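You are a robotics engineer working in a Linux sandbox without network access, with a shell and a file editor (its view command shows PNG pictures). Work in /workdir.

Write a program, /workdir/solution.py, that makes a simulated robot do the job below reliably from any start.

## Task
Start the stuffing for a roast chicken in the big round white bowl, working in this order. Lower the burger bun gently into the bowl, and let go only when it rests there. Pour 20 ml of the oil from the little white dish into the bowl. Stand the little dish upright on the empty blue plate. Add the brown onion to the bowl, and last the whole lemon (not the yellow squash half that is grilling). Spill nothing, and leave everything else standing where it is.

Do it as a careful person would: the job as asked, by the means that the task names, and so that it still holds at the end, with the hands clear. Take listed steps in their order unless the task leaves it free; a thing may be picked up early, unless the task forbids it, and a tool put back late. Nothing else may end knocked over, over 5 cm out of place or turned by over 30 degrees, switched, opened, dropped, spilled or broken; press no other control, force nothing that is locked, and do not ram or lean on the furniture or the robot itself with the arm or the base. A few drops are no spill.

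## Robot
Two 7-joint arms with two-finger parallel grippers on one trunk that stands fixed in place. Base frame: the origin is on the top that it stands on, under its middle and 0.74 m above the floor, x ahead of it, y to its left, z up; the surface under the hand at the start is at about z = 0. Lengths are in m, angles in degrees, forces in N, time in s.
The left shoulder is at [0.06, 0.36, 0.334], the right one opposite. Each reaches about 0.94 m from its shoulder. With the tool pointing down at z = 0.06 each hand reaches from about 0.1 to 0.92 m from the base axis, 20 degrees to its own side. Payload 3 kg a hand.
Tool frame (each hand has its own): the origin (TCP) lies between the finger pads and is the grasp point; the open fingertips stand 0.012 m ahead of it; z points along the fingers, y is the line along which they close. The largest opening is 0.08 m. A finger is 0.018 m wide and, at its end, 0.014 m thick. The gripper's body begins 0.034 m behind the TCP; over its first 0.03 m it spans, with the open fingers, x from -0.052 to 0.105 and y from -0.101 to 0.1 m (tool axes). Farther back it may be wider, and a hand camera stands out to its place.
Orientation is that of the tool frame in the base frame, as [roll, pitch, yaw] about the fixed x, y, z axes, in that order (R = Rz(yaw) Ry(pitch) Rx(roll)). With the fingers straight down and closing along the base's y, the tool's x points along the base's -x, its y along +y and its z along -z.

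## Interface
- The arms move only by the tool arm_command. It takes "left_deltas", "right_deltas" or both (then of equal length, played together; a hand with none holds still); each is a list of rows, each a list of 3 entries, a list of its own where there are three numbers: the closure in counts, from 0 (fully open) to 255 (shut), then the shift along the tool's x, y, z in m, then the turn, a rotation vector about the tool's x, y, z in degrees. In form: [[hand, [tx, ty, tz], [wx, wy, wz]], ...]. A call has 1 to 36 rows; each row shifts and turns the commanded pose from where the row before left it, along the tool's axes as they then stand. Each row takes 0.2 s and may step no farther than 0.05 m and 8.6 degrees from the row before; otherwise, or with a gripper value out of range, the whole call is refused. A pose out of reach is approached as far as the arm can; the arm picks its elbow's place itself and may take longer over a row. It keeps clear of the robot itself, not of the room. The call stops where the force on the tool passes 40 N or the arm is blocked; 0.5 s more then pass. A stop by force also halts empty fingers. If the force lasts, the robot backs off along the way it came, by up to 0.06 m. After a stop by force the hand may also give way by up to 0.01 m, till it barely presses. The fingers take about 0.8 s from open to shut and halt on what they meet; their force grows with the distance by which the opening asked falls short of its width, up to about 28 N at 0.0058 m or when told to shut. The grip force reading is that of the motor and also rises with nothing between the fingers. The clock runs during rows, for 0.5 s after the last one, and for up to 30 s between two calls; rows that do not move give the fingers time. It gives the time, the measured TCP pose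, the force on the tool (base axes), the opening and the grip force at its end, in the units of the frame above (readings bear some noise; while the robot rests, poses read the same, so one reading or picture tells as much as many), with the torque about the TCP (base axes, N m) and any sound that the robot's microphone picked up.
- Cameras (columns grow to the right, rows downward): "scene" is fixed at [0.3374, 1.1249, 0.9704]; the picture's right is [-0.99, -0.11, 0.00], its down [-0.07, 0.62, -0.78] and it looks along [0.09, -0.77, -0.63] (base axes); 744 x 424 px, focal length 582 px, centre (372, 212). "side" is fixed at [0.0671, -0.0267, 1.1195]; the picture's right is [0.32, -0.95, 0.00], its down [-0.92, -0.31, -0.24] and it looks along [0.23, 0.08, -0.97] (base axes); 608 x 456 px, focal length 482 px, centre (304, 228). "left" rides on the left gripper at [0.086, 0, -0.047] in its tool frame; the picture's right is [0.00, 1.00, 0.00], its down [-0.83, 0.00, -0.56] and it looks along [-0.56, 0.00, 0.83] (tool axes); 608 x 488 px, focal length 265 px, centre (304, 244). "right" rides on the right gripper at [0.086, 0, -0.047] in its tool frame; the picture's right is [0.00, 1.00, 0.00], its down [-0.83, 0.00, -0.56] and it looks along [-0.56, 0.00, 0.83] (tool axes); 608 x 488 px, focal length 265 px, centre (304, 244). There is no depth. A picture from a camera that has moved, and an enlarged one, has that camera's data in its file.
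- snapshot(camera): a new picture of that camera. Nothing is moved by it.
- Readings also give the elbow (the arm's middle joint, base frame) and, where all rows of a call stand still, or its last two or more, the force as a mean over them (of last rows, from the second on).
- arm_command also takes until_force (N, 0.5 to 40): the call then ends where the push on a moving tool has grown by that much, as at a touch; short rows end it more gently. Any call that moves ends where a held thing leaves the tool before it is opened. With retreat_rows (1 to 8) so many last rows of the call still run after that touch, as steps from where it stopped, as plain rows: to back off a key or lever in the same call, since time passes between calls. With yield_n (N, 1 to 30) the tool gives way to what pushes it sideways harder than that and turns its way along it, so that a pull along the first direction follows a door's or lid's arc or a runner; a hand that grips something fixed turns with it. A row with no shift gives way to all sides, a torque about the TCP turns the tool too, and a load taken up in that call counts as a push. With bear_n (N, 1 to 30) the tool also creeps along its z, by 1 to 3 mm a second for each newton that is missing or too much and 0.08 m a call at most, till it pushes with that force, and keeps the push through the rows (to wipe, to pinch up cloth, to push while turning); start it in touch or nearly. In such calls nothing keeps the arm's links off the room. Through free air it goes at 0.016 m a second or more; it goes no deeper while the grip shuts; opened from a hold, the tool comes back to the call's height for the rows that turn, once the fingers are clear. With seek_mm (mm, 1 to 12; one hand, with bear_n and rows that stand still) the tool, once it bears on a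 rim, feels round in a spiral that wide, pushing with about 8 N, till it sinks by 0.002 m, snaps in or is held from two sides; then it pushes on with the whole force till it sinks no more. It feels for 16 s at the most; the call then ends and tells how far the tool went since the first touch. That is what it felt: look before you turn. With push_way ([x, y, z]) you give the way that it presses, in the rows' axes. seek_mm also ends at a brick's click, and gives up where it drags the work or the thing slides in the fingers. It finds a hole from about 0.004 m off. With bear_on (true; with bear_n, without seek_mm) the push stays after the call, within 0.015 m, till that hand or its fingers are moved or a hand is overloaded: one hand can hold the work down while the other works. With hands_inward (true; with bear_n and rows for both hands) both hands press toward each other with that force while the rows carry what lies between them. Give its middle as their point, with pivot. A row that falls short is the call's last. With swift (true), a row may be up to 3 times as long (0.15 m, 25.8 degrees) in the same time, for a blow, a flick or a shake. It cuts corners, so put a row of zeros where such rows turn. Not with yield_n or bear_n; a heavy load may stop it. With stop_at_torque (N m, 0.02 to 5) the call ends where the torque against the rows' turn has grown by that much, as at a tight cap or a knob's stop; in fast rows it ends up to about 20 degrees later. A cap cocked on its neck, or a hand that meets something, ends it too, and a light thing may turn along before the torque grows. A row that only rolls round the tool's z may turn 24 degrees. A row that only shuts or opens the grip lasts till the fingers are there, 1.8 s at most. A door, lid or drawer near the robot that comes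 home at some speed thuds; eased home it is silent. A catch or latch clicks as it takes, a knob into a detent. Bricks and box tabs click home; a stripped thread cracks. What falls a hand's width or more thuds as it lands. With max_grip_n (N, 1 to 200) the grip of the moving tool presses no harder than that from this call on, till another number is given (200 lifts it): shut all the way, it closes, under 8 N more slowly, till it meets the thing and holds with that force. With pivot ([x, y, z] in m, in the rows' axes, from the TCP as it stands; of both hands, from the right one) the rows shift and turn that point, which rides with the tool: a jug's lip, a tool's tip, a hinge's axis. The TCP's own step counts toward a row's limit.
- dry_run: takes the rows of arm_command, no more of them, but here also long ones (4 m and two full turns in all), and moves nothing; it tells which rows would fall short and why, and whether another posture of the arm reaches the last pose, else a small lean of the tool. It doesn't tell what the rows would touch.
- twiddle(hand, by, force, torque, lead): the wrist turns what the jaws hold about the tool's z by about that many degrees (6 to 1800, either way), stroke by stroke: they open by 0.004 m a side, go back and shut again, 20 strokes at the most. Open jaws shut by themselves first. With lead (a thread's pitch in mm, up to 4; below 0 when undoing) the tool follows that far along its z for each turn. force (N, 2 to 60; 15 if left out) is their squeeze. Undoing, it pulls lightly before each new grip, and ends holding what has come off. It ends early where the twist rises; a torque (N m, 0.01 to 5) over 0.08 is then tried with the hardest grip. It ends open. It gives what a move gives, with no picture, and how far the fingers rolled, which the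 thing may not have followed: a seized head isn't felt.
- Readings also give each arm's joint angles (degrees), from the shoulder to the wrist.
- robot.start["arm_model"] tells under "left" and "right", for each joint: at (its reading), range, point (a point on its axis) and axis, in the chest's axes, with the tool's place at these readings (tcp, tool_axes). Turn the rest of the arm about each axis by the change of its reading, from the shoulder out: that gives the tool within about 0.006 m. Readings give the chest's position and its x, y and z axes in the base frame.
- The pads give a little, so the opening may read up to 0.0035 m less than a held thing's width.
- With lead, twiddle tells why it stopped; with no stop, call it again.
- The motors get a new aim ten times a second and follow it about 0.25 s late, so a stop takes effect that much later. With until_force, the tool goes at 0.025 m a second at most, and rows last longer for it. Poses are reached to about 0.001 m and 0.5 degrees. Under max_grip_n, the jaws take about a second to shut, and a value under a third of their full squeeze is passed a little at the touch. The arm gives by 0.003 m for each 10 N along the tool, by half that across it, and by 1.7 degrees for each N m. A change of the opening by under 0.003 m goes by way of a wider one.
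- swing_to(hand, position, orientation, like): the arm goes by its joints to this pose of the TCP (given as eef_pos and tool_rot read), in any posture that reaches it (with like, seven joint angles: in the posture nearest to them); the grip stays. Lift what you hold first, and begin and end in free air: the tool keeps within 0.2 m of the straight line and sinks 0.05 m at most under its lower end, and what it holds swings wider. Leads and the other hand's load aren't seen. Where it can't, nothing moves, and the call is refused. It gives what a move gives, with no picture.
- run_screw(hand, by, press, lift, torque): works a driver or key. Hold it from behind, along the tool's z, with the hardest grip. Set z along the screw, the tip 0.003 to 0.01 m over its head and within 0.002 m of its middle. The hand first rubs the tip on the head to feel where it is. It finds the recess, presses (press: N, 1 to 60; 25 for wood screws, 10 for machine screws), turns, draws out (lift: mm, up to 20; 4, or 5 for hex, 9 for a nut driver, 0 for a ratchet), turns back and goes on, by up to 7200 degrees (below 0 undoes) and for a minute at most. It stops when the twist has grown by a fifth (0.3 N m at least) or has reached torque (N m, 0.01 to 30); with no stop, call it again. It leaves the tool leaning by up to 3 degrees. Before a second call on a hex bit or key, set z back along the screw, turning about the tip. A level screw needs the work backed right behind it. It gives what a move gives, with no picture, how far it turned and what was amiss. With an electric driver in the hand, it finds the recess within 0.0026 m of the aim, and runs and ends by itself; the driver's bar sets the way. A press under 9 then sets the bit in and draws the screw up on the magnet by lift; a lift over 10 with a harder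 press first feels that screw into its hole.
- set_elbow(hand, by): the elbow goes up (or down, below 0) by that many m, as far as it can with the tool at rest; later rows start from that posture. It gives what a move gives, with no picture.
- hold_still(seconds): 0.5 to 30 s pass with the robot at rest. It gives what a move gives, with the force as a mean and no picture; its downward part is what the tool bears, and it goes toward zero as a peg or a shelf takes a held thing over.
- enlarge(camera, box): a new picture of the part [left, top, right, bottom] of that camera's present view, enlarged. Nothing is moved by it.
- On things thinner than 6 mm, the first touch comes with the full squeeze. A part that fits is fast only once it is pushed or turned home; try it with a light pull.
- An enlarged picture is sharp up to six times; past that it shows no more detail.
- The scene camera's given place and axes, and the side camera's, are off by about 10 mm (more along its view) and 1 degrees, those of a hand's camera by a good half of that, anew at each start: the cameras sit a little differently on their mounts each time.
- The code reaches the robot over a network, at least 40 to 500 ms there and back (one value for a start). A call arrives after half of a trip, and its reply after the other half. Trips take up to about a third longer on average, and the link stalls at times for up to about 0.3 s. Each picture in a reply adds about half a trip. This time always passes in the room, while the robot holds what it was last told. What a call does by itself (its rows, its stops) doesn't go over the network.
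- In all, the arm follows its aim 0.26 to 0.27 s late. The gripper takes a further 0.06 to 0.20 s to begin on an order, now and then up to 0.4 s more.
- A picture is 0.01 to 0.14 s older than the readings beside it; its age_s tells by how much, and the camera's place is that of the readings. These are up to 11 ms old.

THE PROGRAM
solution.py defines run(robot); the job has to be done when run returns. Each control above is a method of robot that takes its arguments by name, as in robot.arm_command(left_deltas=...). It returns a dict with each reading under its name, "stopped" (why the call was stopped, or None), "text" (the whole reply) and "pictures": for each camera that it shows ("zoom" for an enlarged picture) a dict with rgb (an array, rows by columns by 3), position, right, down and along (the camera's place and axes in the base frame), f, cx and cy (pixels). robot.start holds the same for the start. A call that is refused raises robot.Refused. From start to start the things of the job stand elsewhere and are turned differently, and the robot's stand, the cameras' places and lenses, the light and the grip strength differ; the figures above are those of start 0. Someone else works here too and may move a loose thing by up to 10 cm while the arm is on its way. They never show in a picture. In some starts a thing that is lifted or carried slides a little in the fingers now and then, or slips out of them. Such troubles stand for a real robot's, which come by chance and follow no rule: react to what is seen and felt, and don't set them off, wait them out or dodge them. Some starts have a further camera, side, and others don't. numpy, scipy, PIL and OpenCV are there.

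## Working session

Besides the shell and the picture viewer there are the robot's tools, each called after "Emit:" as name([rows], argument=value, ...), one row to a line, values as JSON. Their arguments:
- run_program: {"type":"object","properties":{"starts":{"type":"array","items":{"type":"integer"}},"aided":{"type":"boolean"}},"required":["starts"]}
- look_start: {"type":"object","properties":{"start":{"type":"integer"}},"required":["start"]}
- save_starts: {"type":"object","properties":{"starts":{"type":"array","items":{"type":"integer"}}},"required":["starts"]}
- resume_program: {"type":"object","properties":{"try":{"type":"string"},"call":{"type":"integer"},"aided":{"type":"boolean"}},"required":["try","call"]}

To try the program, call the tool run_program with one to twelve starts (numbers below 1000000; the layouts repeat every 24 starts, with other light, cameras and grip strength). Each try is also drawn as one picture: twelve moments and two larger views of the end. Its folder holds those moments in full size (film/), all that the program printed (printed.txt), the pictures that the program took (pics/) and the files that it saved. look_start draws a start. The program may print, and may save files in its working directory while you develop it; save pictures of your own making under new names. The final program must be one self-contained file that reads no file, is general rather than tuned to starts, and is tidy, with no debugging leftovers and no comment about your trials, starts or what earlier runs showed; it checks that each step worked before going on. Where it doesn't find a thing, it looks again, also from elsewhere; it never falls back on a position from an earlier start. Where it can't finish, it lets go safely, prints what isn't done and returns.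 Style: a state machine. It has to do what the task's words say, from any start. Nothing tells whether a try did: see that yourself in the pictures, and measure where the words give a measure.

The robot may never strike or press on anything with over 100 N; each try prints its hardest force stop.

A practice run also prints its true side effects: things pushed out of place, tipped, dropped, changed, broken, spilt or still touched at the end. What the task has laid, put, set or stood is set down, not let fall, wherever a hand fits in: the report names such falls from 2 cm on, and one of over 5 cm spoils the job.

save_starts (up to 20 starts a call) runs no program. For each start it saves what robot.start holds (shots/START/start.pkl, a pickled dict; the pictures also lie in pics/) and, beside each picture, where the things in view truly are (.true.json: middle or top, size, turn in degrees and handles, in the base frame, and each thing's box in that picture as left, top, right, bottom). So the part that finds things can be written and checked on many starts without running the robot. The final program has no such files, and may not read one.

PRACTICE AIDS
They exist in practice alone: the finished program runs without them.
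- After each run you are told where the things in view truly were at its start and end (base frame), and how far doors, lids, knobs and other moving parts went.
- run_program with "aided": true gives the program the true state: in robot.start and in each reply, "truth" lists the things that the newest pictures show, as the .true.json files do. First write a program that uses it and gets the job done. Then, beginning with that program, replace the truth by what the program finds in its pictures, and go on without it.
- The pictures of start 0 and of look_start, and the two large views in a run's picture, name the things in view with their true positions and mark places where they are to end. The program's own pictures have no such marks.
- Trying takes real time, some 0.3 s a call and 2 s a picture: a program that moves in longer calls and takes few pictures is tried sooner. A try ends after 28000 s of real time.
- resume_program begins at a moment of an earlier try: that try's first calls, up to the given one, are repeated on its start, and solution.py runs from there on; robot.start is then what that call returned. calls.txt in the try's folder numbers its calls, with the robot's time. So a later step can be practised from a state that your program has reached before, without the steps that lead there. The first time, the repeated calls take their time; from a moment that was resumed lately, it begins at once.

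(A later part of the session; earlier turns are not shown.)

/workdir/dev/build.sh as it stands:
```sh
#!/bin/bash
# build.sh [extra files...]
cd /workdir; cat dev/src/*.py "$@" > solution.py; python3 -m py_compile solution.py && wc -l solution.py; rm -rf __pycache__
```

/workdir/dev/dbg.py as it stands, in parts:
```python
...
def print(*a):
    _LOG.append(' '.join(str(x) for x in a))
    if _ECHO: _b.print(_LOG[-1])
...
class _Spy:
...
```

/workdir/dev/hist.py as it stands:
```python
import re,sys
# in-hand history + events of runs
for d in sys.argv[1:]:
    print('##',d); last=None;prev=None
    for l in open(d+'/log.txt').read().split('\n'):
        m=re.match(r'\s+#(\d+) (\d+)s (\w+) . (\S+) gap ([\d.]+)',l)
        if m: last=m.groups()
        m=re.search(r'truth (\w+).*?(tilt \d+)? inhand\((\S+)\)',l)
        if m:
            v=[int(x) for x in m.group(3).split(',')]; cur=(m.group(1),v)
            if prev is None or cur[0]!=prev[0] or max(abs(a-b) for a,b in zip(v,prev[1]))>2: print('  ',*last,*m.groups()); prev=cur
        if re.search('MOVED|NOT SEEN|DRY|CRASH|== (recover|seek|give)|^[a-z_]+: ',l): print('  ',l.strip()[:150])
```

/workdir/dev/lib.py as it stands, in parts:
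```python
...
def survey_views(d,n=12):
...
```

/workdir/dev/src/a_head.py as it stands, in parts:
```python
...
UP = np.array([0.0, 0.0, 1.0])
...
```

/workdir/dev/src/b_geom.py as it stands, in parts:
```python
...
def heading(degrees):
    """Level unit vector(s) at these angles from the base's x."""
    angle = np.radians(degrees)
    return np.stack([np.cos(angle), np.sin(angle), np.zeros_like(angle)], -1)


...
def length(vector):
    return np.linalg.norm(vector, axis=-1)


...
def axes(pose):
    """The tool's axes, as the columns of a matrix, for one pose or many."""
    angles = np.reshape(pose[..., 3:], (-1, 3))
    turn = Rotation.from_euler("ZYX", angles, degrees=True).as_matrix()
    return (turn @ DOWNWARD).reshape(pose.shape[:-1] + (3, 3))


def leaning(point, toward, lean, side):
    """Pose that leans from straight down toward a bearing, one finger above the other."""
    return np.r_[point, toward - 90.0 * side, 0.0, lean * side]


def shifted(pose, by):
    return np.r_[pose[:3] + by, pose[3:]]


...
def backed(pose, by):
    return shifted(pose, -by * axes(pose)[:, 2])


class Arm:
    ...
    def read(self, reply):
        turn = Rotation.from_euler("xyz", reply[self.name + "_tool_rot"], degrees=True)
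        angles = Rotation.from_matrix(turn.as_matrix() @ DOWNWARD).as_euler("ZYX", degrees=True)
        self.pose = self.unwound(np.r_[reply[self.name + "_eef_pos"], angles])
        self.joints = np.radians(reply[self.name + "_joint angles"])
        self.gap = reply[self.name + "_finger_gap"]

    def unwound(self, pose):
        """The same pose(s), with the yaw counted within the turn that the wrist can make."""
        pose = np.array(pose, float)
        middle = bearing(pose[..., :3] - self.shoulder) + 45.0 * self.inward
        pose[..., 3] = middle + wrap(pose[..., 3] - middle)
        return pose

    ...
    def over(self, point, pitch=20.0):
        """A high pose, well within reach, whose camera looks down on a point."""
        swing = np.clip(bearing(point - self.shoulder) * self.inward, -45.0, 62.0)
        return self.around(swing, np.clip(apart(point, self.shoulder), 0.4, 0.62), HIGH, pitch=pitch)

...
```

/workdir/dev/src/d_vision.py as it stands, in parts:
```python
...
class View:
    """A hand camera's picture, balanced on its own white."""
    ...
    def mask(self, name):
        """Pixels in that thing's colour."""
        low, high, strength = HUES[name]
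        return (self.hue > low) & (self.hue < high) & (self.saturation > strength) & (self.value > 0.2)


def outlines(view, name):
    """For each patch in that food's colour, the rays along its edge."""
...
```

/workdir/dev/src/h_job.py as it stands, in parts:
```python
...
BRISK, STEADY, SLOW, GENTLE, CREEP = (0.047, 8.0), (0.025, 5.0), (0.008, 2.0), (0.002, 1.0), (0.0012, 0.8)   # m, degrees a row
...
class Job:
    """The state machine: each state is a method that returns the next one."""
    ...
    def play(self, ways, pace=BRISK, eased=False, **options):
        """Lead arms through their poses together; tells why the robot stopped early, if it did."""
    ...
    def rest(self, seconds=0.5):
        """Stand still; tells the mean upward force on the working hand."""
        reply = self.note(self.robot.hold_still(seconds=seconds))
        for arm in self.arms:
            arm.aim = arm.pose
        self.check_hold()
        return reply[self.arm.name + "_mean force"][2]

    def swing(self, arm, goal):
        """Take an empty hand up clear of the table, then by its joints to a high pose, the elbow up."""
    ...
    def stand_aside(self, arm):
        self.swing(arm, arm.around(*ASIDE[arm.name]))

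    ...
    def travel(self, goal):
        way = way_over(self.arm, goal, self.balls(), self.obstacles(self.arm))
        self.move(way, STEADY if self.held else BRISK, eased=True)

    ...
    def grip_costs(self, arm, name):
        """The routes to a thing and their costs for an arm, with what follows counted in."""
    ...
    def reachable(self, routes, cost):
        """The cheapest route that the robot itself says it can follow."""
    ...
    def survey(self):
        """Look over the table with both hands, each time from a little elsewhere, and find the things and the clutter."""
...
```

Emit:
run_program(starts=[100,125,150,175,200,225,250,275], aided=false)

```text
start 100: the program ran to its end; ended at 347 s after 158 calls; force stops 0; side effects: none; picture: runs/035_start100/film.png
truly, at the start (base frame, m): burger bun middle [0.37, 0.128, 0.138]; white vegetable bowl middle [0.651, -0.263, 0.033], turned 103.0 degrees; white oil dish middle [0.459, -0.219, 0.015], turned 176.0 degrees; blue meat plate middle [0.63, 0.11, 0.013], turned -90.0 degrees; onion middle [0.27, 0.253, 0.039], turned 36.0 degrees; lemon middle [0.426, -0.073, 0.029]; yellow squash half middle [0.537, 0.38, 0.209], turned -90.0 degrees; thick chicken breast middle [0.608, 0.485, 0.216]; drink can middle [0.37, 0.13, 0.058], turned -90.0 degrees; lid middle [0.7, -0.53, 0.282], turned -70.0 degrees; barbecue sauce bottle flip lid middle [0.43, -0.54, 0.2], turned to -0.0 degrees (shut 0.0, open 150.0); salt shaker middle [0.63, -0.44, 0.044], turned -90.0 degrees; pepper mill middle [0.72, -0.45, 0.09], turned -90.0 degrees; barbecue sauce bottle middle [0.43, -0.54, 0.098], turned -10.0 degrees; olive oil bottle middle [0.7, -0.53, 0.144], turned -70.0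 degrees; cast iron grate middle [0.615, 0.582, 0.193], turned -85.0 degrees
truly, at the end (base frame, m): burger bun middle [0.624, -0.279, 0.034]; white vegetable bowl middle [0.651, -0.264, 0.033], turned 104.0 degrees; white oil dish middle [0.631, 0.109, 0.021], turned 149.0 degrees; blue meat plate middle [0.63, 0.11, 0.013], turned -90.0 degrees; onion middle [0.688, -0.226, 0.055], turned 8.0 degrees; lemon middle [0.698, -0.299, 0.054]; thick chicken breast middle [0.608, 0.485, 0.216]; barbecue sauce bottle flip lid middle [0.43, -0.54, 0.2], turned to -0.0 degrees (shut 0.0, open 150.0); chicken strip middle [0.599, 0.608, 0.206]; yellow squash half middle [0.537, 0.38, 0.209], turned -90.0 degrees; cast iron grate middle [0.615, 0.582, 0.193], turned -85.0 degrees; lid middle [0.7, -0.53, 0.282], turned -70.0 degrees; flat chicken breast middle [0.616, 0.691, 0.21]; courgette piece middle [0.533, 0.761, 0.21], turned -96.0 degrees; courgette piece middle [0.589, 0.769, 0.212], turned -82.0 degrees; gas grill middle [0.615, 0.582, 0.103], turned -85.0 degrees
truly, parts that move: barbecue sauce bottle flip lid turns from 0 (shut) to 150 (open) degrees: -0 at the start, -0 to -0 on the way, -0 at the end; dial turns from 0 (shut) to 355 (open) degrees: 0 at the start, 0 to 0 on the way, 0 at the end
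The job is done. setbacks 0

start 125: the program ran to its end; ended at 320 s after 170 calls; force stops 0; side effects: none; picture: runs/035_start125/film.png
truly, at the start (base frame, m): burger bun middle [0.37, 0.128, 0.138]; white vegetable bowl middle [0.645, -0.255, 0.033], turned 93.0 degrees; white oil dish middle [0.327, -0.384, 0.015], turned -37.0 degrees; blue meat plate middle [0.63, 0.11, 0.013], turned -90.0 degrees; onion middle [0.282, 0.34, 0.039], turned 11.0 degrees; lemon middle [0.356, -0.136, 0.029]; yellow squash half middle [0.537, 0.38, 0.209], turned -90.0 degrees; lid middle [0.7, -0.53, 0.282], turned -70.0 degrees; barbecue sauce bottle flip lid middle [0.43, -0.54, 0.2], turned to -0.0 degrees (shut 0.0, open 150.0); thick chicken breast middle [0.608, 0.485, 0.216]; salt shaker middle [0.63, -0.44, 0.044], turned -90.0 degrees; olive oil bottle middle [0.7, -0.53, 0.144], turned -70.0 degrees; barbecue sauce bottle middle [0.43, -0.54, 0.098], turned -10.0 degrees; pepper mill middle [0.72, -0.45, 0.09], turned -90.0 degrees; dial middle [0.55, -0.53, 0.048], turned to 0.0 degrees (shut 0.0, open 355.0); short tongs middle [0.868, 0.204, 0.019], turned 175.0 degrees
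truly, at the end (base frame, m): burger bun middle [0.622, -0.275, 0.035]; white vegetable bowl middle [0.647, -0.252, 0.033], turned 94.0 degrees; white oil dish middle [0.631, 0.111, 0.021], turned -148.0 degrees; blue meat plate middle [0.63, 0.11, 0.013], turned -90.0 degrees; onion middle [0.685, -0.237, 0.047], turned 68.0 degrees; lemon middle [0.63, -0.201, 0.05]; thick chicken breast middle [0.608, 0.485, 0.216]; barbecue sauce bottle flip lid middle [0.43, -0.54, 0.2], turned to -0.0 degrees (shut 0.0, open 150.0); chicken strip middle [0.598, 0.608, 0.206]; yellow squash half middle [0.537, 0.38, 0.209], turned -90.0 degrees; cast iron grate middle [0.615, 0.582, 0.193], turned -85.0 degrees; lid middle [0.7, -0.53, 0.282], turned -70.0 degrees; flat chicken breast middle [0.616, 0.691, 0.21]; courgette piece middle [0.533, 0.761, 0.21], turned -96.0 degrees; courgette piece middle [0.589, 0.769, 0.212], turned -82.0 degrees; gas grill middle [0.615, 0.582, 0.103], turned -85.0 degrees
truly, parts that move: barbecue sauce bottle flip lid turns from 0 (shut) to 150 (open) degrees: -0 at the start, -0 to -0 on the way, -0 at the end; dial turns from 0 (shut) to 355 (open) degrees: 0 at the start, 0 to 0 on the way, 0 at the end
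The job is done. setbacks 0

start 150: the program ran to its end; ended at 322 s after 165 calls; force stops 0; side effects: none; picture: runs/035_start150/film.png
truly, at the start (base frame, m): burger bun middle [0.32, 0.078, 0.138]; white vegetable bowl middle [0.615, -0.233, 0.033], turned -101.0 degrees; white oil dish middle [0.413, -0.255, 0.015], turned 41.0 degrees; blue meat plate middle [0.58, 0.06, 0.013], turned -90.0 degrees; onion middle [0.209, 0.236, 0.039], turned 87.0 degrees; lemon middle [0.276, -0.124, 0.029]; lid middle [0.65, -0.58, 0.282], turned -70.0 degrees; thick chicken breast middle [0.558, 0.435, 0.216]; barbecue sauce bottle flip lid middle [0.38, -0.59, 0.2], turned to -0.0 degrees (shut 0.0, open 150.0); pepper mill middle [0.67, -0.5, 0.09], turned -90.0 degrees; salt shaker middle [0.58, -0.49, 0.044], turned -90.0 degrees; olive oil bottle middle [0.65, -0.58, 0.144], turned -70.0 degrees; dial middle [0.5, -0.58, 0.048], turned to 0.0 degrees (shut 0.0, open 355.0); short tongs middle [0.818, 0.154, 0.019], turned 175.0 degrees; barbecue sauce bottle middle [0.38, -0.59, 0.098], turned -10.0 degrees; kitchen timer middle [0.5, -0.58, 0.017], turned -90.0 degrees
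truly, at the end (base frame, m): burger bun middle [0.591, -0.252, 0.035]; white vegetable bowl middle [0.616, -0.231, 0.033], turned -100.0 degrees; white oil dish middle [0.582, 0.06, 0.021], turned -17.0 degrees; blue meat plate middle [0.58, 0.06, 0.013], turned -90.0 degrees; onion middle [0.658, -0.218, 0.051], turned 116.0 degrees; lemon middle [0.607, -0.184, 0.058]; chicken strip middle [0.548, 0.558, 0.206]; lid middle [0.65, -0.58, 0.282], turned -70.0 degrees; thick chicken breast middle [0.558, 0.435, 0.216]; barbecue sauce bottle flip lid middle [0.38, -0.59, 0.2], turned to -0.0 degrees (shut 0.0, open 150.0); cast iron grate middle [0.565, 0.532, 0.193], turned -85.0 degrees; flat chicken breast middle [0.566, 0.641, 0.21]; courgette piece middle [0.483, 0.711, 0.21], turned -96.0 degrees; yellow squash half middle [0.487, 0.33, 0.209], turned -90.0 degrees; courgette piece middle [0.539, 0.719, 0.212], turned -82.0 degrees; gas grill middle [0.565, 0.532, 0.103], turned -85.0 degrees
truly, parts that move: barbecue sauce bottle flip lid turns from 0 (shut) to 150 (open) degrees: -0 at the start, -0 to -0 on the way, -0 at the end; dial turns from 0 (shut) to 355 (open) degrees: 0 at the start, 0 to 0 on the way, 0 at the end
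The job is done. setbacks 0

start 175: the program ran to its end; ended at 311 s after 167 calls; force stops 0; side effects: none; picture: runs/035_start175/film.png
truly, at the start (base frame, m): burger bun middle [0.32, 0.178, 0.138]; white vegetable bowl middle [0.634, -0.153, 0.033], turned 171.0 degrees; white oil dish middle [0.435, -0.361, 0.015], turned -7.0 degrees; blue meat plate middle [0.58, 0.16, 0.013], turned -90.0 degrees; onion middle [0.23, 0.369, 0.039], turned 123.0 degrees; lemon middle [0.417, -0.07, 0.029]; yellow squash half middle [0.487, 0.43, 0.209], turned -90.0 degrees; thick chicken breast middle [0.558, 0.535, 0.216]; barbecue sauce bottle flip lid middle [0.38, -0.49, 0.2], turned to -0.0 degrees (shut 0.0, open 150.0); lid middle [0.65, -0.48, 0.282], turned -70.0 degrees; cast iron grate middle [0.565, 0.632, 0.193], turned -85.0 degrees; barbecue sauce bottle middle [0.38, -0.49, 0.098], turned -10.0 degrees; drink can middle [0.32, 0.18, 0.058], turned -90.0 degrees; salt shaker middle [0.58, -0.39, 0.044], turned -90.0 degrees; olive oil bottle middle [0.65, -0.48, 0.144], turned -70.0 degrees; chicken strip middle [0.549, 0.658, 0.206]
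truly, at the end (base frame, m): burger bun middle [0.604, -0.16, 0.034]; white vegetable bowl middle [0.634, -0.153, 0.033], turned 171.0 degrees; white oil dish middle [0.582, 0.16, 0.021], turned 83.0 degrees; blue meat plate middle [0.58, 0.16, 0.013], turned -90.0 degrees; onion middle [0.687, -0.156, 0.055], turned -29.0 degrees; lemon middle [0.655, -0.097, 0.048]; thick chicken breast middle [0.558, 0.535, 0.216]; yellow squash half middle [0.487, 0.43, 0.209], turned -90.0 degrees; chicken strip middle [0.549, 0.658, 0.206]; lid middle [0.65, -0.48, 0.282], turned -70.0 degrees; cast iron grate middle [0.565, 0.632, 0.193], turned -85.0 degrees; barbecue sauce bottle flip lid middle [0.38, -0.49, 0.2], turned to -0.0 degrees (shut 0.0, open 150.0); flat chicken breast middle [0.566, 0.741, 0.21]; gas grill middle [0.565, 0.632, 0.103], turned -85.0 degrees; courgette piece middle [0.483, 0.811, 0.21], turned -96.0 degrees; courgette piece middle [0.539, 0.819, 0.212], turned -82.0 degrees
truly, parts that move: barbecue sauce bottle flip lid turns from 0 (shut) to 150 (open) degrees: -0 at the start, -0 to -0 on the way, -0 at the end; dial turns from 0 (shut) to 355 (open) degrees: 0 at the start, 0 to 0 on the way, 0 at the end
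The job is done. setbacks 0

start 200: the program ran to its end; ended at 368 s after 165 calls; force stops 0; side effects: none; picture: runs/035_start200/film.png
truly, at the start (base frame, m): burger bun middle [0.32, 0.128, 0.138]; white vegetable bowl middle [0.622, -0.178, 0.033], turned -20.0 degrees; white oil dish middle [0.28, -0.414, 0.015], turned 81.0 degrees; blue meat plate middle [0.58, 0.11, 0.013], turned -90.0 degrees; onion middle [0.261, 0.407, 0.039], turned 17.0 degrees; lemon middle [0.337, -0.171, 0.029]; yellow squash half middle [0.487, 0.38, 0.209], turned -90.0 degrees; lid middle [0.65, -0.53, 0.282], turned -70.0 degrees; salt shaker middle [0.58, -0.44, 0.044], turned -90.0 degrees; pepper mill middle [0.67, -0.45, 0.09], turned -90.0 degrees; drink can middle [0.32, 0.13, 0.058], turned -90.0 degrees; olive oil bottle middle [0.65, -0.53, 0.144], turned -70.0 degrees; thick chicken breast middle [0.558, 0.485, 0.216]; dial middle [0.5, -0.53, 0.048], turned to 0.0 degrees (shut 0.0, open 355.0); barbecue sauce bottle middle [0.38, -0.54, 0.098], turned -10.0 degrees; kitchen timer middle [0.5, -0.53, 0.017], turned -90.0 degrees
truly, at the end (base frame, m): burger bun middle [0.606, -0.204, 0.034]; white vegetable bowl middle [0.623, -0.178, 0.033], turned -19.0 degrees; white oil dish middle [0.581, 0.11, 0.021], turned -133.0 degrees; blue meat plate middle [0.58, 0.11, 0.013], turned -90.0 degrees; onion middle [0.632, -0.125, 0.054], turned -32.0 degrees; lemon middle [0.681, -0.18, 0.053]; thick chicken breast middle [0.558, 0.485, 0.216]; chicken strip middle [0.549, 0.608, 0.206]; lid middle [0.65, -0.53, 0.282], turned -70.0 degrees; cast iron grate middle [0.565, 0.582, 0.193], turned -85.0 degrees; barbecue sauce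 bottle flip lid middle [0.38, -0.54, 0.2], turned to -0.0 degrees (shut 0.0, open 150.0); yellow squash half middle [0.487, 0.38, 0.209], turned -90.0 degrees; flat chicken breast middle [0.566, 0.691, 0.21]; courgette piece middle [0.483, 0.761, 0.21], turned -96.0 degrees; courgette piece middle [0.539, 0.769, 0.212], turned -82.0 degrees; gas grill middle [0.565, 0.582, 0.103], turned -85.0 degrees
truly, parts that move: dial turns from 0 (shut) to 355 (open) degrees: 0 at the start, 0 to 0 on the way, 0 at the end; barbecue sauce bottle flip lid turns from 0 (shut) to 150 (open) degrees: -0 at the start, -0 to -0 on the way, -0 at the end
The job is done. setbacks 0

start 225: the program ran to its end; ended at 364 s after 176 calls; force stops 0; side effects: oil dish was dropped, not set down; picture: runs/035_start225/film.png
truly, at the start (base frame, m): burger bun middle [0.37, 0.228, 0.138]; white vegetable bowl middle [0.667, -0.127, 0.033], turned 77.0 degrees; white oil dish middle [0.453, -0.092, 0.015], turned 133.0 degrees; blue meat plate middle [0.63, 0.21, 0.013], turned -90.0 degrees; onion middle [0.316, 0.357, 0.039], turned -98.0 degrees; lemon middle [0.258, 0.105, 0.029]; yellow squash half middle [0.537, 0.48, 0.209], turned -90.0 degrees; thick chicken breast middle [0.608, 0.585, 0.216]; drink can middle [0.37, 0.23, 0.058], turned -90.0 degrees; lid middle [0.7, -0.43, 0.282], turned -70.0 degrees; cast iron grate middle [0.615, 0.682, 0.193], turned -85.0 degrees; barbecue sauce bottle flip lid middle [0.43, -0.44, 0.2], turned to -0.0 degrees (shut 0.0, open 150.0); salt shaker middle [0.63, -0.34, 0.044], turned -90.0 degrees; pepper mill middle [0.72, -0.35, 0.09], turned -90.0 degrees; chicken strip middle [0.598, 0.708,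 0.206]; olive oil bottle middle [0.7, -0.43, 0.144], turned -70.0 degrees
truly, at the end (base frame, m): burger bun middle [0.64, -0.139, 0.033]; white vegetable bowl middle [0.667, -0.127, 0.033], turned 77.0 degrees; white oil dish middle [0.578, 0.194, 0.021], turned -149.0 degrees; blue meat plate middle [0.63, 0.21, 0.013], turned -90.0 degrees; onion middle [0.707, -0.094, 0.056], turned -115.0 degrees; lemon middle [0.708, -0.167, 0.058]; yellow squash half middle [0.537, 0.48, 0.209], turned -90.0 degrees; thick chicken breast middle [0.608, 0.585, 0.216]; barbecue sauce bottle flip lid middle [0.43, -0.44, 0.2], turned to -0.0 degrees (shut 0.0, open 150.0); chicken strip middle [0.598, 0.708, 0.206]; cast iron grate middle [0.615, 0.682, 0.193], turned -85.0 degrees; lid middle [0.7, -0.43, 0.282], turned -70.0 degrees; flat chicken breast middle [0.616, 0.791, 0.21]; gas grill middle [0.615, 0.682, 0.103], turned -85.0 degrees; courgette piece middle [0.533, 0.861, 0.21], turned -96.0 degrees
truly, parts that move: barbecue sauce bottle flip lid turns from 0 (shut) to 150 (open) degrees: -0 at the start, -0 to -0 on the way, -0 at the end; dial turns from 0 (shut) to 355 (open) degrees: 0 at the start, 0 to 0 on the way, 0 at the end
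The job is done. setbacks 1

start 250: the program ran to its end; ended at 361 s after 197 calls; force stops 0; side effects: none; picture: runs/035_start250/film.png
truly, at the start (base frame, m): burger bun middle [0.37, 0.228, 0.138]; white vegetable bowl middle [0.549, -0.077, 0.033], turned -13.0 degrees; white oil dish middle [0.247, -0.287, 0.015], turned 79.0 degrees; blue meat plate middle [0.63, 0.21, 0.013], turned -90.0 degrees; onion middle [0.31, 0.332, 0.039], turned -94.0 degrees; lemon middle [0.272, -0.099, 0.029]; yellow squash half middle [0.537, 0.48, 0.209], turned -90.0 degrees; thick chicken breast middle [0.608, 0.585, 0.216]; lid middle [0.7, -0.43, 0.282], turned -70.0 degrees; barbecue sauce bottle flip lid middle [0.43, -0.44, 0.2], turned to -0.0 degrees (shut 0.0, open 150.0); cast iron grate middle [0.615, 0.682, 0.193], turned -85.0 degrees; drink can middle [0.37, 0.23, 0.058], turned -90.0 degrees; olive oil bottle middle [0.7, -0.43, 0.144], turned -70.0 degrees; pepper mill middle [0.72, -0.35, 0.09], turned -90.0 degrees; chicken strip middle [0.598, 0.708, 0.206]; salt shaker middle [0.63, -0.34, 0.044], turned -90.0 degrees
truly, at the end (base frame, m): burger bun middle [0.531, -0.101, 0.034]; white vegetable bowl middle [0.549, -0.077, 0.033], turned -13.0 degrees; white oil dish middle [0.632, 0.21, 0.021], turned -169.0 degrees; blue meat plate middle [0.63, 0.21, 0.013], turned -90.0 degrees; onion middle [0.58, -0.036, 0.054], turned 95.0 degrees; lemon middle [0.601, -0.11, 0.061]; yellow squash half middle [0.537, 0.48, 0.209], turned -90.0 degrees; thick chicken breast middle [0.608, 0.585, 0.216]; barbecue sauce bottle flip lid middle [0.43, -0.44, 0.2], turned to -0.0 degrees (shut 0.0, open 150.0); chicken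 strip middle [0.598, 0.708, 0.206]; cast iron grate middle [0.615, 0.682, 0.193], turned -85.0 degrees; lid middle [0.7, -0.43, 0.282], turned -70.0 degrees; flat chicken breast middle [0.616, 0.791, 0.21]; gas grill middle [0.615, 0.682, 0.103], turned -85.0 degrees; courgette piece middle [0.533, 0.861, 0.21], turned -96.0 degrees
truly, parts that move: barbecue sauce bottle flip lid turns from 0 (shut) to 150 (open) degrees: -0 at the start, -0 to -0 on the way, -0 at the end; dial turns from 0 (shut) to 355 (open) degrees: 0 at the start, 0 to 0 on the way, 0 at the end
The job is done. setbacks 0

start 275: the program ran to its end; ended at 307 s after 168 calls; force stops 0; side effects: none; picture: runs/035_start275/film.png
truly, at the start (base frame, m): burger bun middle [0.37, 0.128, 0.138]; white vegetable bowl middle [0.64, -0.264, 0.033], turned -7.0 degrees; white oil dish middle [0.44, -0.239, 0.015], turned -112.0 degrees; blue meat plate middle [0.63, 0.11, 0.013], turned -90.0 degrees; onion middle [0.237, 0.318, 0.039], turned 47.0 degrees; lemon middle [0.301, -0.168, 0.029]; barbecue sauce bottle flip lid middle [0.43, -0.54, 0.2], turned to -0.0 degrees (shut 0.0, open 150.0); yellow squash half middle [0.537, 0.38, 0.209], turned -90.0 degrees; lid middle [0.7, -0.53, 0.282], turned -70.0 degrees; thick chicken breast middle [0.608, 0.485, 0.216]; barbecue sauce bottle middle [0.43, -0.54, 0.098], turned -10.0 degrees; salt shaker middle [0.63, -0.44, 0.044], turned -90.0 degrees; dial middle [0.55, -0.53, 0.048], turned to 0.0 degrees (shut 0.0, open 355.0); olive oil bottle middle [0.7, -0.53, 0.144], turned -70.0 degrees; pepper mill middle [0.72, -0.45, 0.09], turned -90.0 degrees; drink can middle [0.37, 0.13, 0.058], turned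 -90.0 degrees
truly, at the end (base frame, m): burger bun middle [0.605, -0.298, 0.046]; white vegetable bowl middle [0.64, -0.263, 0.033], turned -6.0 degrees; white oil dish middle [0.633, 0.11, 0.021], turned -147.0 degrees; blue meat plate middle [0.63, 0.11, 0.013], turned -90.0 degrees; onion middle [0.675, -0.248, 0.048], turned 80.0 degrees; lemon middle [0.613, -0.22, 0.045]; thick chicken breast middle [0.608, 0.485, 0.216]; barbecue sauce bottle flip lid middle [0.43, -0.54, 0.2], turned to -0.0 degrees (shut 0.0, open 150.0); chicken strip middle [0.598, 0.608, 0.206]; yellow squash half middle [0.537, 0.38, 0.209], turned -90.0 degrees; cast iron grate middle [0.615, 0.582, 0.193], turned -85.0 degrees; lid middle [0.7, -0.53, 0.282], turned -70.0 degrees; flat chicken breast middle [0.616, 0.691, 0.21]; courgette piece middle [0.533, 0.761, 0.21], turned -96.0 degrees; courgette piece middle [0.589, 0.769, 0.212], turned -82.0 degrees; gas grill middle [0.615, 0.582, 0.103], turned -85.0 degrees
truly, parts that move: barbecue sauce bottle flip lid turns from 0 (shut) to 150 (open) degrees: -0 at the start, -0 to -0 on the way, -0 at the end; dial turns from 0 (shut) to 355 (open) degrees: 0 at the start, 0 to 0 on the way, 0 at the end
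The job is done. setbacks 0
```

```bash
cd /workdir; for s in 100 125 150 175 200 225 250 275; do echo "## $s" $(grep -h "   oil" runs/035_start$s/log.txt | awk '{print $2}' | tr '\n' ' ') keep $(grep -h "   oil" runs/035_start$s/log.txt | tail -1 | awk '{print $4}') " | " $(grep -h watch runs/035_start$s/log.txt | sed 's/.*held(.*,//;s/) tilt /:/' | tr '\n' ' '); done; python3 dev/hist.py runs/035_start* | grep -v "^   [0-9]"; sed -n '/== stand_dish/,/== survey/p' runs/035_start225/log.txt | cut -c1-260; grep "==" runs/035_start250/log.txt | tr '\n' ' '
```

```text
## 100 42.8 None 36.1 35.6 34.5 34.1 None 14.0 10.9 keep 15.0  |  26:1.2 24:0.9 26:1.6 24:25.0 24:1.4 24:0.4 24:0.3
## 125 None None 33.4 38.6 33.0 36.1 None 13.7 13.7 keep 14.7  |  26:1.5 25:0.3 25:0.6 31:27.4 25:0.2 26:1.0 26:0.9
## 150 40.7 None 34.8 35.2 33.7 34.1 None 13.7 11.5 keep 14.5  |  25:0.5 24:0.5 26:1.6 26:26.5 26:0.3 24:1.1 24:1.0
## 175 42.8 None 36.1 34.1 35.2 33.7 None 10.9 10.7 keep 14.7  |  24:0.5 24:0.4 24:0.5 24:26.0 25:1.7 24:1.7 24:1.7
## 200 39.4 None 34.1 36.5 34.8 34.5 None 12.6 12.1 keep 14.6  |  24:0.3 24:0.1 24:0.2 24:26.6 26:1.3 31:1.0 31:1.2
## 225 None None 35.6 31.9 35.6 33.0 None keep 14.3  |  23:1.0 31:2.1 29:1.4 29:26.7 29:0.5 29:0.2
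## 250 None None 34.8 37.3 35.2 35.2 None 14.7 12.6 keep 15.2  |  26:1.1 24:1.2 24:0.9 27:26.2 24:0.1 31:0.8 30:1.3
## 275 None None 35.6 36.5 34.8 35.2 None 13.4 11.8 keep 15.4  |  25:1.1 24:1.3 24:1.7 26:26.8 24:0.1 25:1.2 25:0.9
## runs/035_start100
## runs/035_start125
   look bowl #127 NOT SEEN
   look lemon #168 at(623,-196,61) q1.00  MOVED(4,10,-8)
## runs/035_start150
## runs/035_start175
   look lemon #165 at(656,-97,50) q0.94  MOVED(33,-7,-23)
## runs/035_start200
## runs/035_start225
   stand_dish: the dish is not between the fingers
   == recover #89 t=193 todo=['dish']
## runs/035_start250
   look bun #28 NOT SEEN
   == seek #28 t=43 todo=['bun']
   look bun #40 NOT SEEN
   == seek #40 t=60 todo=['bun']
   look bun #52 NOT SEEN
   == seek #52 t=78 todo=['bun']
## runs/035_start275
   look bun #54 at(600,-304,40) q0.62  MOVED(-14,-19,4)
   look bowl #124 NOT SEEN
== stand_dish #84 t=181 todo=['dish']
   plan right best 0.02 took 0.02 end (592,196,39) (110,0,-17)
    #86 190s arm_ r (593,197,173) gap 3.0/8.4 F[0.9, -0.3, -1.2] J(34,44,17,83,-28,41,-46)  
    #87 191s hold r (593,197,173) gap 3.0/8.3 F[-0.01, 0.05, -1.18] J(34,44,17,83,-28,42,-46)  
   watch #88 true(0,0,0) tilt None held(1,-33,29) tilt 0.2
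   look plate #88 at(630,210,0) q0.82  
    #89 193s arm_ r (593,197,158) gap 0.1/0.0 F[0.7, -0.2, -1.4] J(34,45,16,83,-28,40,-46) STOP stopped in row 4 (right hand): the held thing left the tool; the commanded pose is now the measured one 
stand_dish: the dish is not between the fingers
== recover #89 t=193 todo=['dish']
    #90 194s hold r (593,197,159) gap 0.1/0.1 F[-0.11, 0.09, -0.11] J(34,45,16,83,-28,40,-46)  
    #91 196s arm_ r (593,197,159) gap 20.1/0.2 F[-0.01, 0.21, 0.11] J(34,45,16,83,-28,40,-46)  
    #92 199s arm_ r (582,193,257) gap 20.1/0.1 F[-0.7, -0.4, -0.1] J(33,36,20,84,-25,48,-48)  
    #93 201s arm_ r (486,90,462) gap 20.1/0.0 F[-0.3, -1.0, 0.5] J(24,12,26,86,-5,84,-60)  
    #94 204s swin r (444,-630,500) gap 20.1/0.1 F[0.5, -0.3, -1.0] J(-37,-15,0,110,5,87,-112)  
    #95 208s swin l (620,210,460) gap 45.4/0.0 F[-0.4, 0.6, -0.7] J(12,20,4,70,-1,110,1)  
    #96 212s swin r (412,-285,460) gap 20.1/0.1 F[-0.3, 0.1, 0.9] J(9,-16,3,114,0,111,-1)  
== survey #96 t=212 todo=['dish']
== survey #0 t=0 todo=['bun'] == pick #19 t=22 todo=['bun'] == seek #28 t=43 todo=['bun'] == pick #31 t=48 todo=['bun'] == seek #40 t=60 todo=['bun'] == pick #43 t=65 todo=['bun'] == seek #52 t=78 todo=['bun'] == pick #55 t=83 todo=['bun'] == lay_bun #70 t=111 todo=['bun'] == inspect #87 t=151 todo=['bun'] == pick #89 t=152 todo=['oil'] == pour #106 t=180 todo=['oil'] == stand_dish #122 t=222 todo=['dish'] == inspect #134 t=244 todo=['dish'] == pick #136 t=245 todo=['onion'] == add #151 t=275 todo=['onion'] == inspect #164 t=303 todo=['onion'] == pick #166 t=304 todo=['lemon'] == add #181 t=334 todo=['lemon'] == inspect #193 t=354 todo=['lemon'] == finish #195 t=355 todo=[] 
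```

```bash
cd /workdir && cat > dev/exp_dish7.py <<'E'

CONF={'now':(.0178,8,16,.0376)}
LIMIT=420
def run(robot):
    global _SPY,_JOB
    _SPY=_Spy(robot); _JOB=J=Job(_SPY); J.survey(); J.todo.remove('bun')
    arm=J.arm=J.arms[1]; J.stand_aside(J.arms[0]); J.swing(arm,arm.over(J.room['dish'].at))
    route=J.reachable(*J.grip_costs(arm,'dish')); side=np.sign(route[-1,5]); toward0=route[-1,3]+90*side
    def state():
        t=_SPY.raw['dish']; c=np.array(t['centre']); return ((c-arm.pose[:3])@axes(arm.pose))[2]*1e3,t.get('tilt',0) or 0,c
    home=state()[2]*[1,1,0]; first=True; rng=np.random.default_rng(int(home[0]*1e3)); out={k:[] for k in CONF}
    for grip in range(80):
        T=_SPY.last['t']; _SPY.n=0; key=list(CONF)[grip%len(CONF)]; z,force,lean,r=CONF[key]
        if T>LIMIT: break
        toward=toward0+rng.uniform(-20,20); c=state()[2]*[1,1,0]
        if state()[1]>10 or length(c-home)>.08: break
        pose=lambda c: arm.unwound(backed(leaning(c+z*UP-r*heading(toward),toward,lean,side),.012))
        g=pose(c); arm.opening=.02
        if first: J.travel(backed(g,.04)); first=False
        J.play({arm:[backed(g,.025),g]},(.012,7))
        arm.opening=.005; J.play({arm:[]},max_grip_n=8)
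        arm.opening=0; J.play({arm:[]},max_grip_n=force); f=J.rest(.5); g0=arm.gap; Z=[state()[0]]
        if g0<.0065:
            J.play({arm:[shifted(g,.06*UP)]},SLOW); Z.append(state()[0])
            for k in range(2):
                if arm.gap>.001:
                    J.play({arm:[shifted(g,.09*UP+.02*heading(toward)),shifted(g,.04*UP-.02*heading(toward)),shifted(g,.06*UP)]},STEADY,True); Z.append(state()[0])
            a=state()
            if arm.gap>.001: J.play({arm:[shifted(pose(home),(.06-a[2][2]+.0165)*UP)]},(.012,3),True); Z.append(state()[0])
            out[key].append('.' if max(Z)-Z[0]<1.8 else '[%d g%.1f %s]'%(grip,g0*1e3,'>'.join('%.0f'%x for x in Z)))
        else: out[key].append('W')
        arm.opening=.02; J.play({arm:[]}); J.play({arm:[backed(arm.aim,.025)]},(.014,3))
    for k,v in out.items(): _b.print(k,len(v),''.join(v))
    open('log.txt','w').write('\n'.join(_LOG)+'\n')
E
dev/build.sh dev/dbg.py dev/exp_dish7.py
```

```text
1465 solution.py
```

Emit:
run_program(starts=[19,22,100], aided=true)

```text
start 19: the program ran to its end; ended at 432 s after 193 calls; force stops 0; side effects: none; picture: runs/036_start19/film.png
truly, at the start (base frame, m): burger bun middle [0.37, 0.028, 0.138]; white vegetable bowl middle [0.665, -0.313, 0.033], turned 159.0 degrees; white oil dish middle [0.436, -0.305, 0.015], turned -44.0 degrees; blue meat plate middle [0.63, 0.01, 0.013], turned -90.0 degrees; onion middle [0.231, 0.264, 0.039], turned 71.0 degrees; lemon middle [0.284, -0.256, 0.029]; yellow squash half middle [0.537, 0.28, 0.209], turned -90.0 degrees; barbecue sauce bottle flip lid middle [0.43, -0.64, 0.2], turned to -0.0 degrees (shut 0.0, open 150.0); thick chicken breast middle [0.608, 0.385, 0.216]; drink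 can middle [0.37, 0.03, 0.058], turned -90.0 degrees; lid middle [0.7, -0.63, 0.282], turned -70.0 degrees; barbecue sauce bottle middle [0.43, -0.64, 0.098], turned -10.0 degrees; salt shaker middle [0.63, -0.54, 0.044], turned -90.0 degrees; cast iron grate middle [0.615, 0.482, 0.193], turned -85.0 degrees; dial middle [0.55, -0.63, 0.048], turned to 0.0 degrees (shut 0.0, open 355.0)
truly, at the end (base frame, m): burger bun middle [0.37, 0.028, 0.138]; white vegetable bowl middle [0.665, -0.313, 0.033], turned 159.0 degrees; white oil dish middle [0.437, -0.303, 0.015], turned -41.0 degrees; blue meat plate middle [0.63, 0.01, 0.013], turned -90.0 degrees; onion middle [0.231, 0.264, 0.039], turned 71.0 degrees; lemon middle [0.284, -0.256, 0.029]; drink can middle [0.37, 0.03, 0.058], turned -90.0 degrees; chicken strip middle [0.598, 0.508, 0.206]; flat chicken breast middle [0.616, 0.591, 0.21]; courgette piece middle [0.533, 0.661, 0.21], turned -96.0 degrees; cast iron grate middle [0.615, 0.482, 0.193], turned -85.0 degrees; salt shaker middle [0.63, -0.54, 0.044], turned -90.0 degrees; thick chicken breast middle [0.608, 0.385, 0.216]; courgette piece middle [0.589, 0.669, 0.212], turned -82.0 degrees; courgette piece middle [0.658, 0.689, 0.21], turned -88.0 degrees; barbecue sauce bottle middle [0.43, -0.64, 0.098], turned -10.0 degrees
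truly, parts that move: barbecue sauce bottle flip lid turns from 0 (shut) to 150 (open) degrees: -0 at the start, -0 to -0 on the way, -0 at the end; dial turns from 0 (shut) to 355 (open) degrees: 0 at the start, 0 to 0 on the way, 0 at the end
now 17 .................

start 22: the program ran to its end; ended at 430 s after 209 calls; force stops 0; side effects: none; picture: runs/036_start22/film.png
truly, at the start (base frame, m): burger bun middle [0.37, 0.028, 0.138]; white vegetable bowl middle [0.598, -0.267, 0.033], turned 100.0 degrees; white oil dish middle [0.237, -0.571, 0.015], turned -114.0 degrees; blue meat plate middle [0.63, 0.01, 0.013], turned -90.0 degrees; onion middle [0.242, 0.184, 0.039], turned -67.0 degrees; lemon middle [0.354, -0.277, 0.029]; barbecue sauce bottle flip lid middle [0.43, -0.64, 0.2], turned to -0.0 degrees (shut 0.0, open 150.0); yellow squash half middle [0.537, 0.28, 0.209], turned -90.0 degrees; barbecue sauce bottle middle [0.43, -0.64, 0.098], turned -10.0 degrees; lid middle [0.7, -0.63, 0.282], turned -70.0 degrees; dial middle [0.55, -0.63, 0.048], turned to 0.0 degrees (shut 0.0, open 355.0); salt shaker middle [0.63, -0.54, 0.044], turned -90.0 degrees; kitchen timer middle [0.55, -0.63, 0.017], turned -90.0 degrees; olive oil bottle middle [0.7, -0.63, 0.144], turned -70.0 degrees; thick chicken breast middle [0.608, 0.385, 0.216]; drink can middle [0.37, 0.03, 0.058], turned -90.0 degrees
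truly, at the end (base frame, m): burger bun middle [0.37, 0.028, 0.138]; white vegetable bowl middle [0.598, -0.267, 0.033], turned 100.0 degrees; white oil dish middle [0.239, -0.572, 0.015], turned -114.0 degrees; blue meat plate middle [0.63, 0.01, 0.013], turned -90.0 degrees; onion middle [0.242, 0.184, 0.039], turned -67.0 degrees; lemon middle [0.354, -0.277, 0.029]; barbecue sauce bottle middle [0.433, -0.64, 0.098], turned -10.0 degrees; barbecue sauce bottle flip lid middle [0.433, -0.64, 0.2], turned to -0.0 degrees (shut 0.0, open 150.0); dial middle [0.55, -0.63, 0.048], turned to 0.0 degrees (shut 0.0, open 355.0); kitchen timer middle [0.55, -0.63, 0.017], turned -90.0 degrees; cast iron grate middle [0.615, 0.482, 0.193], turned -85.0 degrees; thick chicken breast middle [0.608, 0.385, 0.216]; salt shaker middle [0.63, -0.54, 0.044], turned -90.0 degrees; yellow squash half middle [0.537, 0.28, 0.209], turned -90.0 degrees; gas grill middle [0.615, 0.482, 0.103], turned -85.0 degrees; olive oil bottle middle [0.7, -0.63, 0.144], turned -70.0 degrees
truly, parts that move: barbecue sauce bottle flip lid turns from 0 (shut) to 150 (open) degrees: -0 at the start, -0 to -0 on the way, -0 at the end; dial turns from 0 (shut) to 355 (open) degrees: 0 at the start, 0 to 0 on the way, 0 at the end
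now 19 ...W...............

start 100: the program ran to its end; ended at 431 s after 183 calls; force stops 0; side effects: none; picture: runs/036_start100/film.png
truly, at the start (base frame, m): burger bun middle [0.37, 0.128, 0.138]; white vegetable bowl middle [0.651, -0.263, 0.033], turned 103.0 degrees; white oil dish middle [0.459, -0.219, 0.015], turned 176.0 degrees; blue meat plate middle [0.63, 0.11, 0.013], turned -90.0 degrees; onion middle [0.27, 0.253, 0.039], turned 36.0 degrees; lemon middle [0.426, -0.073, 0.029]; yellow squash half middle [0.537, 0.38, 0.209], turned -90.0 degrees; thick chicken breast middle [0.608, 0.485, 0.216]; drink can middle [0.37, 0.13, 0.058], turned -90.0 degrees; lid middle [0.7, -0.53, 0.282], turned -70.0 degrees; barbecue sauce bottle flip lid middle [0.43, -0.54, 0.2], turned to -0.0 degrees (shut 0.0, open 150.0); salt shaker middle [0.63, -0.44, 0.044], turned -90.0 degrees; pepper mill middle [0.72, -0.45, 0.09], turned -90.0 degrees; barbecue sauce bottle middle [0.43, -0.54, 0.098], turned -10.0 degrees; olive oil bottle middle [0.7, -0.53, 0.144], turned -70.0 degrees; cast iron grate middle [0.615, 0.582, 0.193], turned -85.0 degrees
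truly, at the end (base frame, m): burger bun middle [0.37, 0.128, 0.138]; white vegetable bowl middle [0.651, -0.263, 0.033], turned 103.0 degrees; white oil dish middle [0.456, -0.218, 0.015], turned 174.0 degrees; blue meat plate middle [0.63, 0.11, 0.013], turned -90.0 degrees; onion middle [0.27, 0.253, 0.039], turned 36.0 degrees; lemon middle [0.426, -0.073, 0.029]; thick chicken breast middle [0.608, 0.485, 0.216]; chicken strip middle [0.599, 0.608, 0.206]; salt shaker middle [0.63, -0.44, 0.044], turned -90.0 degrees; yellow squash half middle [0.537, 0.38, 0.209], turned -90.0 degrees; cast iron grate middle [0.615, 0.582, 0.193], turned -85.0 degrees; drink can middle [0.37, 0.13, 0.058], turned -90.0 degrees; barbecue sauce bottle middle [0.43, -0.54, 0.098], turned -10.0 degrees; flat chicken breast middle [0.616, 0.691, 0.21]; dial middle [0.55, -0.53, 0.048], turned to 0.0 degrees (shut 0.0, open 355.0); kitchen timer middle [0.55, -0.53, 0.017], turned -90.0 degrees
truly, parts that move: barbecue sauce bottle flip lid turns from 0 (shut) to 150 (open) degrees: -0 at the start, -0 to -0 on the way, -0 at the end; dial turns from 0 (shut) to 355 (open) degrees: 0 at the start, 0 to 0 on the way, 0 at the end
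now 16 ................
```

```bash
cd /workdir; sed -n '/== pick #19/,/== lay_bun/p' runs/035_start250/log.txt | cut -c1-170 | grep -v hold; ls runs/035_start250/pics/*.png | sed 's/.*\///' | tr '\n' ' '
```

```text
== pick #19 t=22 todo=['bun']
    #20 31s swin r (444,-630,500) gap 79.8/0.1 F[0.3, 0.2, 0.1] J(-36,-15,-1,110,4,87,-112)  
    #21 35s swin l (428,203,460) gap 79.9/0.0 F[-0.2, -0.6, 0.2] J(20,-15,2,114,0,101,0)  
   look bun #23 at(369,228,139) q1.00  
   plan left best 0.03 took 0.03 end (355,189,142) (-20,0,78)
    #25 42s arm_ l (318,88,164) gap 68.1/0.1 F[-0.1, 0.3, 0.5] J(42,29,28,124,-47,108,78)  
   look bun #28 NOT SEEN
== seek #28 t=43 todo=['bun']
    #29 47s arm_ l (335,72,360) gap 68.1/0.0 F[-0.3, -0.3, 0.6] J(41,8,30,120,-47,121,56)  
   look bun #31 at(369,227,139) q1.00  
== pick #31 t=48 todo=['bun']
    #32 51s arm_ l (335,72,460) gap 68.1/0.0 F[-0.1, -0.6, 0.9] J(38,-30,7,129,4,80,23)  
    #33 53s swin l (428,202,460) gap 68.1/0.0 F[-0.5, 0.6, 0.8] J(23,-16,0,114,0,101,0)  
   look bun #35 at(369,227,139) q1.00  
   plan left best 0.03 took 0.03 end (355,189,142) (-20,0,78)
    #37 59s arm_ l (318,87,164) gap 68.1/0.1 F[0.2, -0.8, 0.3] J(42,29,28,124,-47,108,78)  
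   look bun #40 NOT SEEN
== seek #40 t=60 todo=['bun']
    #41 64s arm_ l (336,68,361) gap 68.1/0.1 F[0.9, 0.7, -0.8] J(41,8,30,119,-47,121,57)  
   look bun #43 at(369,227,139) q1.00  
== pick #43 t=65 todo=['bun']
    #44 69s arm_ l (335,70,461) gap 68.1/0.1 F[-1.2, 0.6, 1.0] J(37,-29,7,129,4,80,23)  
    #45 70s swin l (428,202,460) gap 68.1/0.2 F[-0.2, 0.2, -0.6] J(23,-15,0,114,0,101,0)  
   look bun #47 at(369,227,139) q1.00  
   plan left best 0.03 took 0.03 end (355,189,142) (-20,0,78)
    #49 77s arm_ l (319,87,163) gap 68.1/0.1 F[0.4, -0.3, 0.1] J(42,29,28,124,-48,108,78)  
   look bun #52 NOT SEEN
== seek #52 t=78 todo=['bun']
    #53 82s arm_ l (336,69,360) gap 68.1/0.0 F[0.3, -0.1, 0.6] J(40,8,31,119,-47,121,57)  
   look bun #55 at(369,226,139) q1.00  
== pick #55 t=83 todo=['bun']
    #56 86s arm_ l (335,71,460) gap 68.1/0.0 F[0.3, 0.1, -0.6] J(37,-30,7,129,4,80,23)  
    #57 88s swin l (427,201,460) gap 68.1/0.0 F[1.5, -0.6, 0.8] J(24,-15,0,114,0,102,0)  
   look bun #59 at(369,227,139) q1.00  
   plan left best 0.03 took 0.03 end (355,188,142) (-20,0,78)
    #61 94s arm_ l (320,87,164) gap 68.1/0.0 F[-0.5, -0.3, -0.2] J(42,29,28,124,-47,108,78)  
   look bun #63 at(369,227,140) q1.00  
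    #64 98s arm_ l (338,143,152) gap 68.1/0.1 F[0.3, 0.0, 0.3] J(38,25,26,133,-51,102,78)  
   look bun #66 at(369,227,140) q1.00  
    #67 102s arm_ l (356,187,146) gap 68.1/0.0 F[0.6, -0.3, -0.8] J(35,22,23,139,-55,97,78)  
    #68 106s arm_ l (355,186,145) gap 30.7/2.1 F[-0.13, -0.08, -0.03] J(35,22,23,139,-55,97,78)  
    #70 111s arm_ l (356,187,225) gap 15.5/2.1 F[-0.1, -0.4, -1.2] J(34,8,25,142,-52,100,68)  
== lay_bun #70 t=111 todo=['bun']
000_left.png 000_right.png 000_scene.png 000_side.png 003_left.png 004_right.png 007_left.png 008_right.png 010_left.png 011_right.png 014_left.png 015_right.png 018_left.png 019_right.png 021_left.png 022_right.png 028_left.png 033_left.png 034_right.png 038_left.png 043_left.png 048_left.png 049_right.png 053_left.png 058_left.png 063_left.png 064_right.png 068_left.png 073_left.png 078_left.png 081_left.png 092_left.png 095_left.png 110_left.png 115_left.png 119_left.png 123_left.png 130_left.png 136_left.png 139_left.png 143_left.png 149_left.png 154_left.png 157_left.png 165_left.png 169_left.png 174_left.png 177_left.png 188_left.png 191_left.png 198_left.png 203_left.png 207_left.png 210_left.png 219_left.png 223_left.png 230_left.png 
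```

```bash
cd /workdir && cat > /tmp/t.py <<'E'
exec(open('/workdir/dev/lib.py').read())
d='runs/035_start250'; V,E,things,S=survey_views(d); ims=[]
for f in ('033_left','078_left','034_right'):
    p=pic_(f'{d}/pics/{f}.png'); v=View(p,E[f[4:]],.068); im=p['rgb'].copy(); m=v.mask('bun')
    ims.append(im); im=im.copy(); im[m]=(0,255,0); im[v.hidden>0]//=2; ims.append(im)
    print(f,[len(r) for r in outlines(v,'bun')])
save_('/tmp/b.png',tile_(ims[:5],3,.8))
E
python3 /tmp/t.py
```

```text
033_left [80, 80]
078_left [80, 84, 76]
034_right [46]
```

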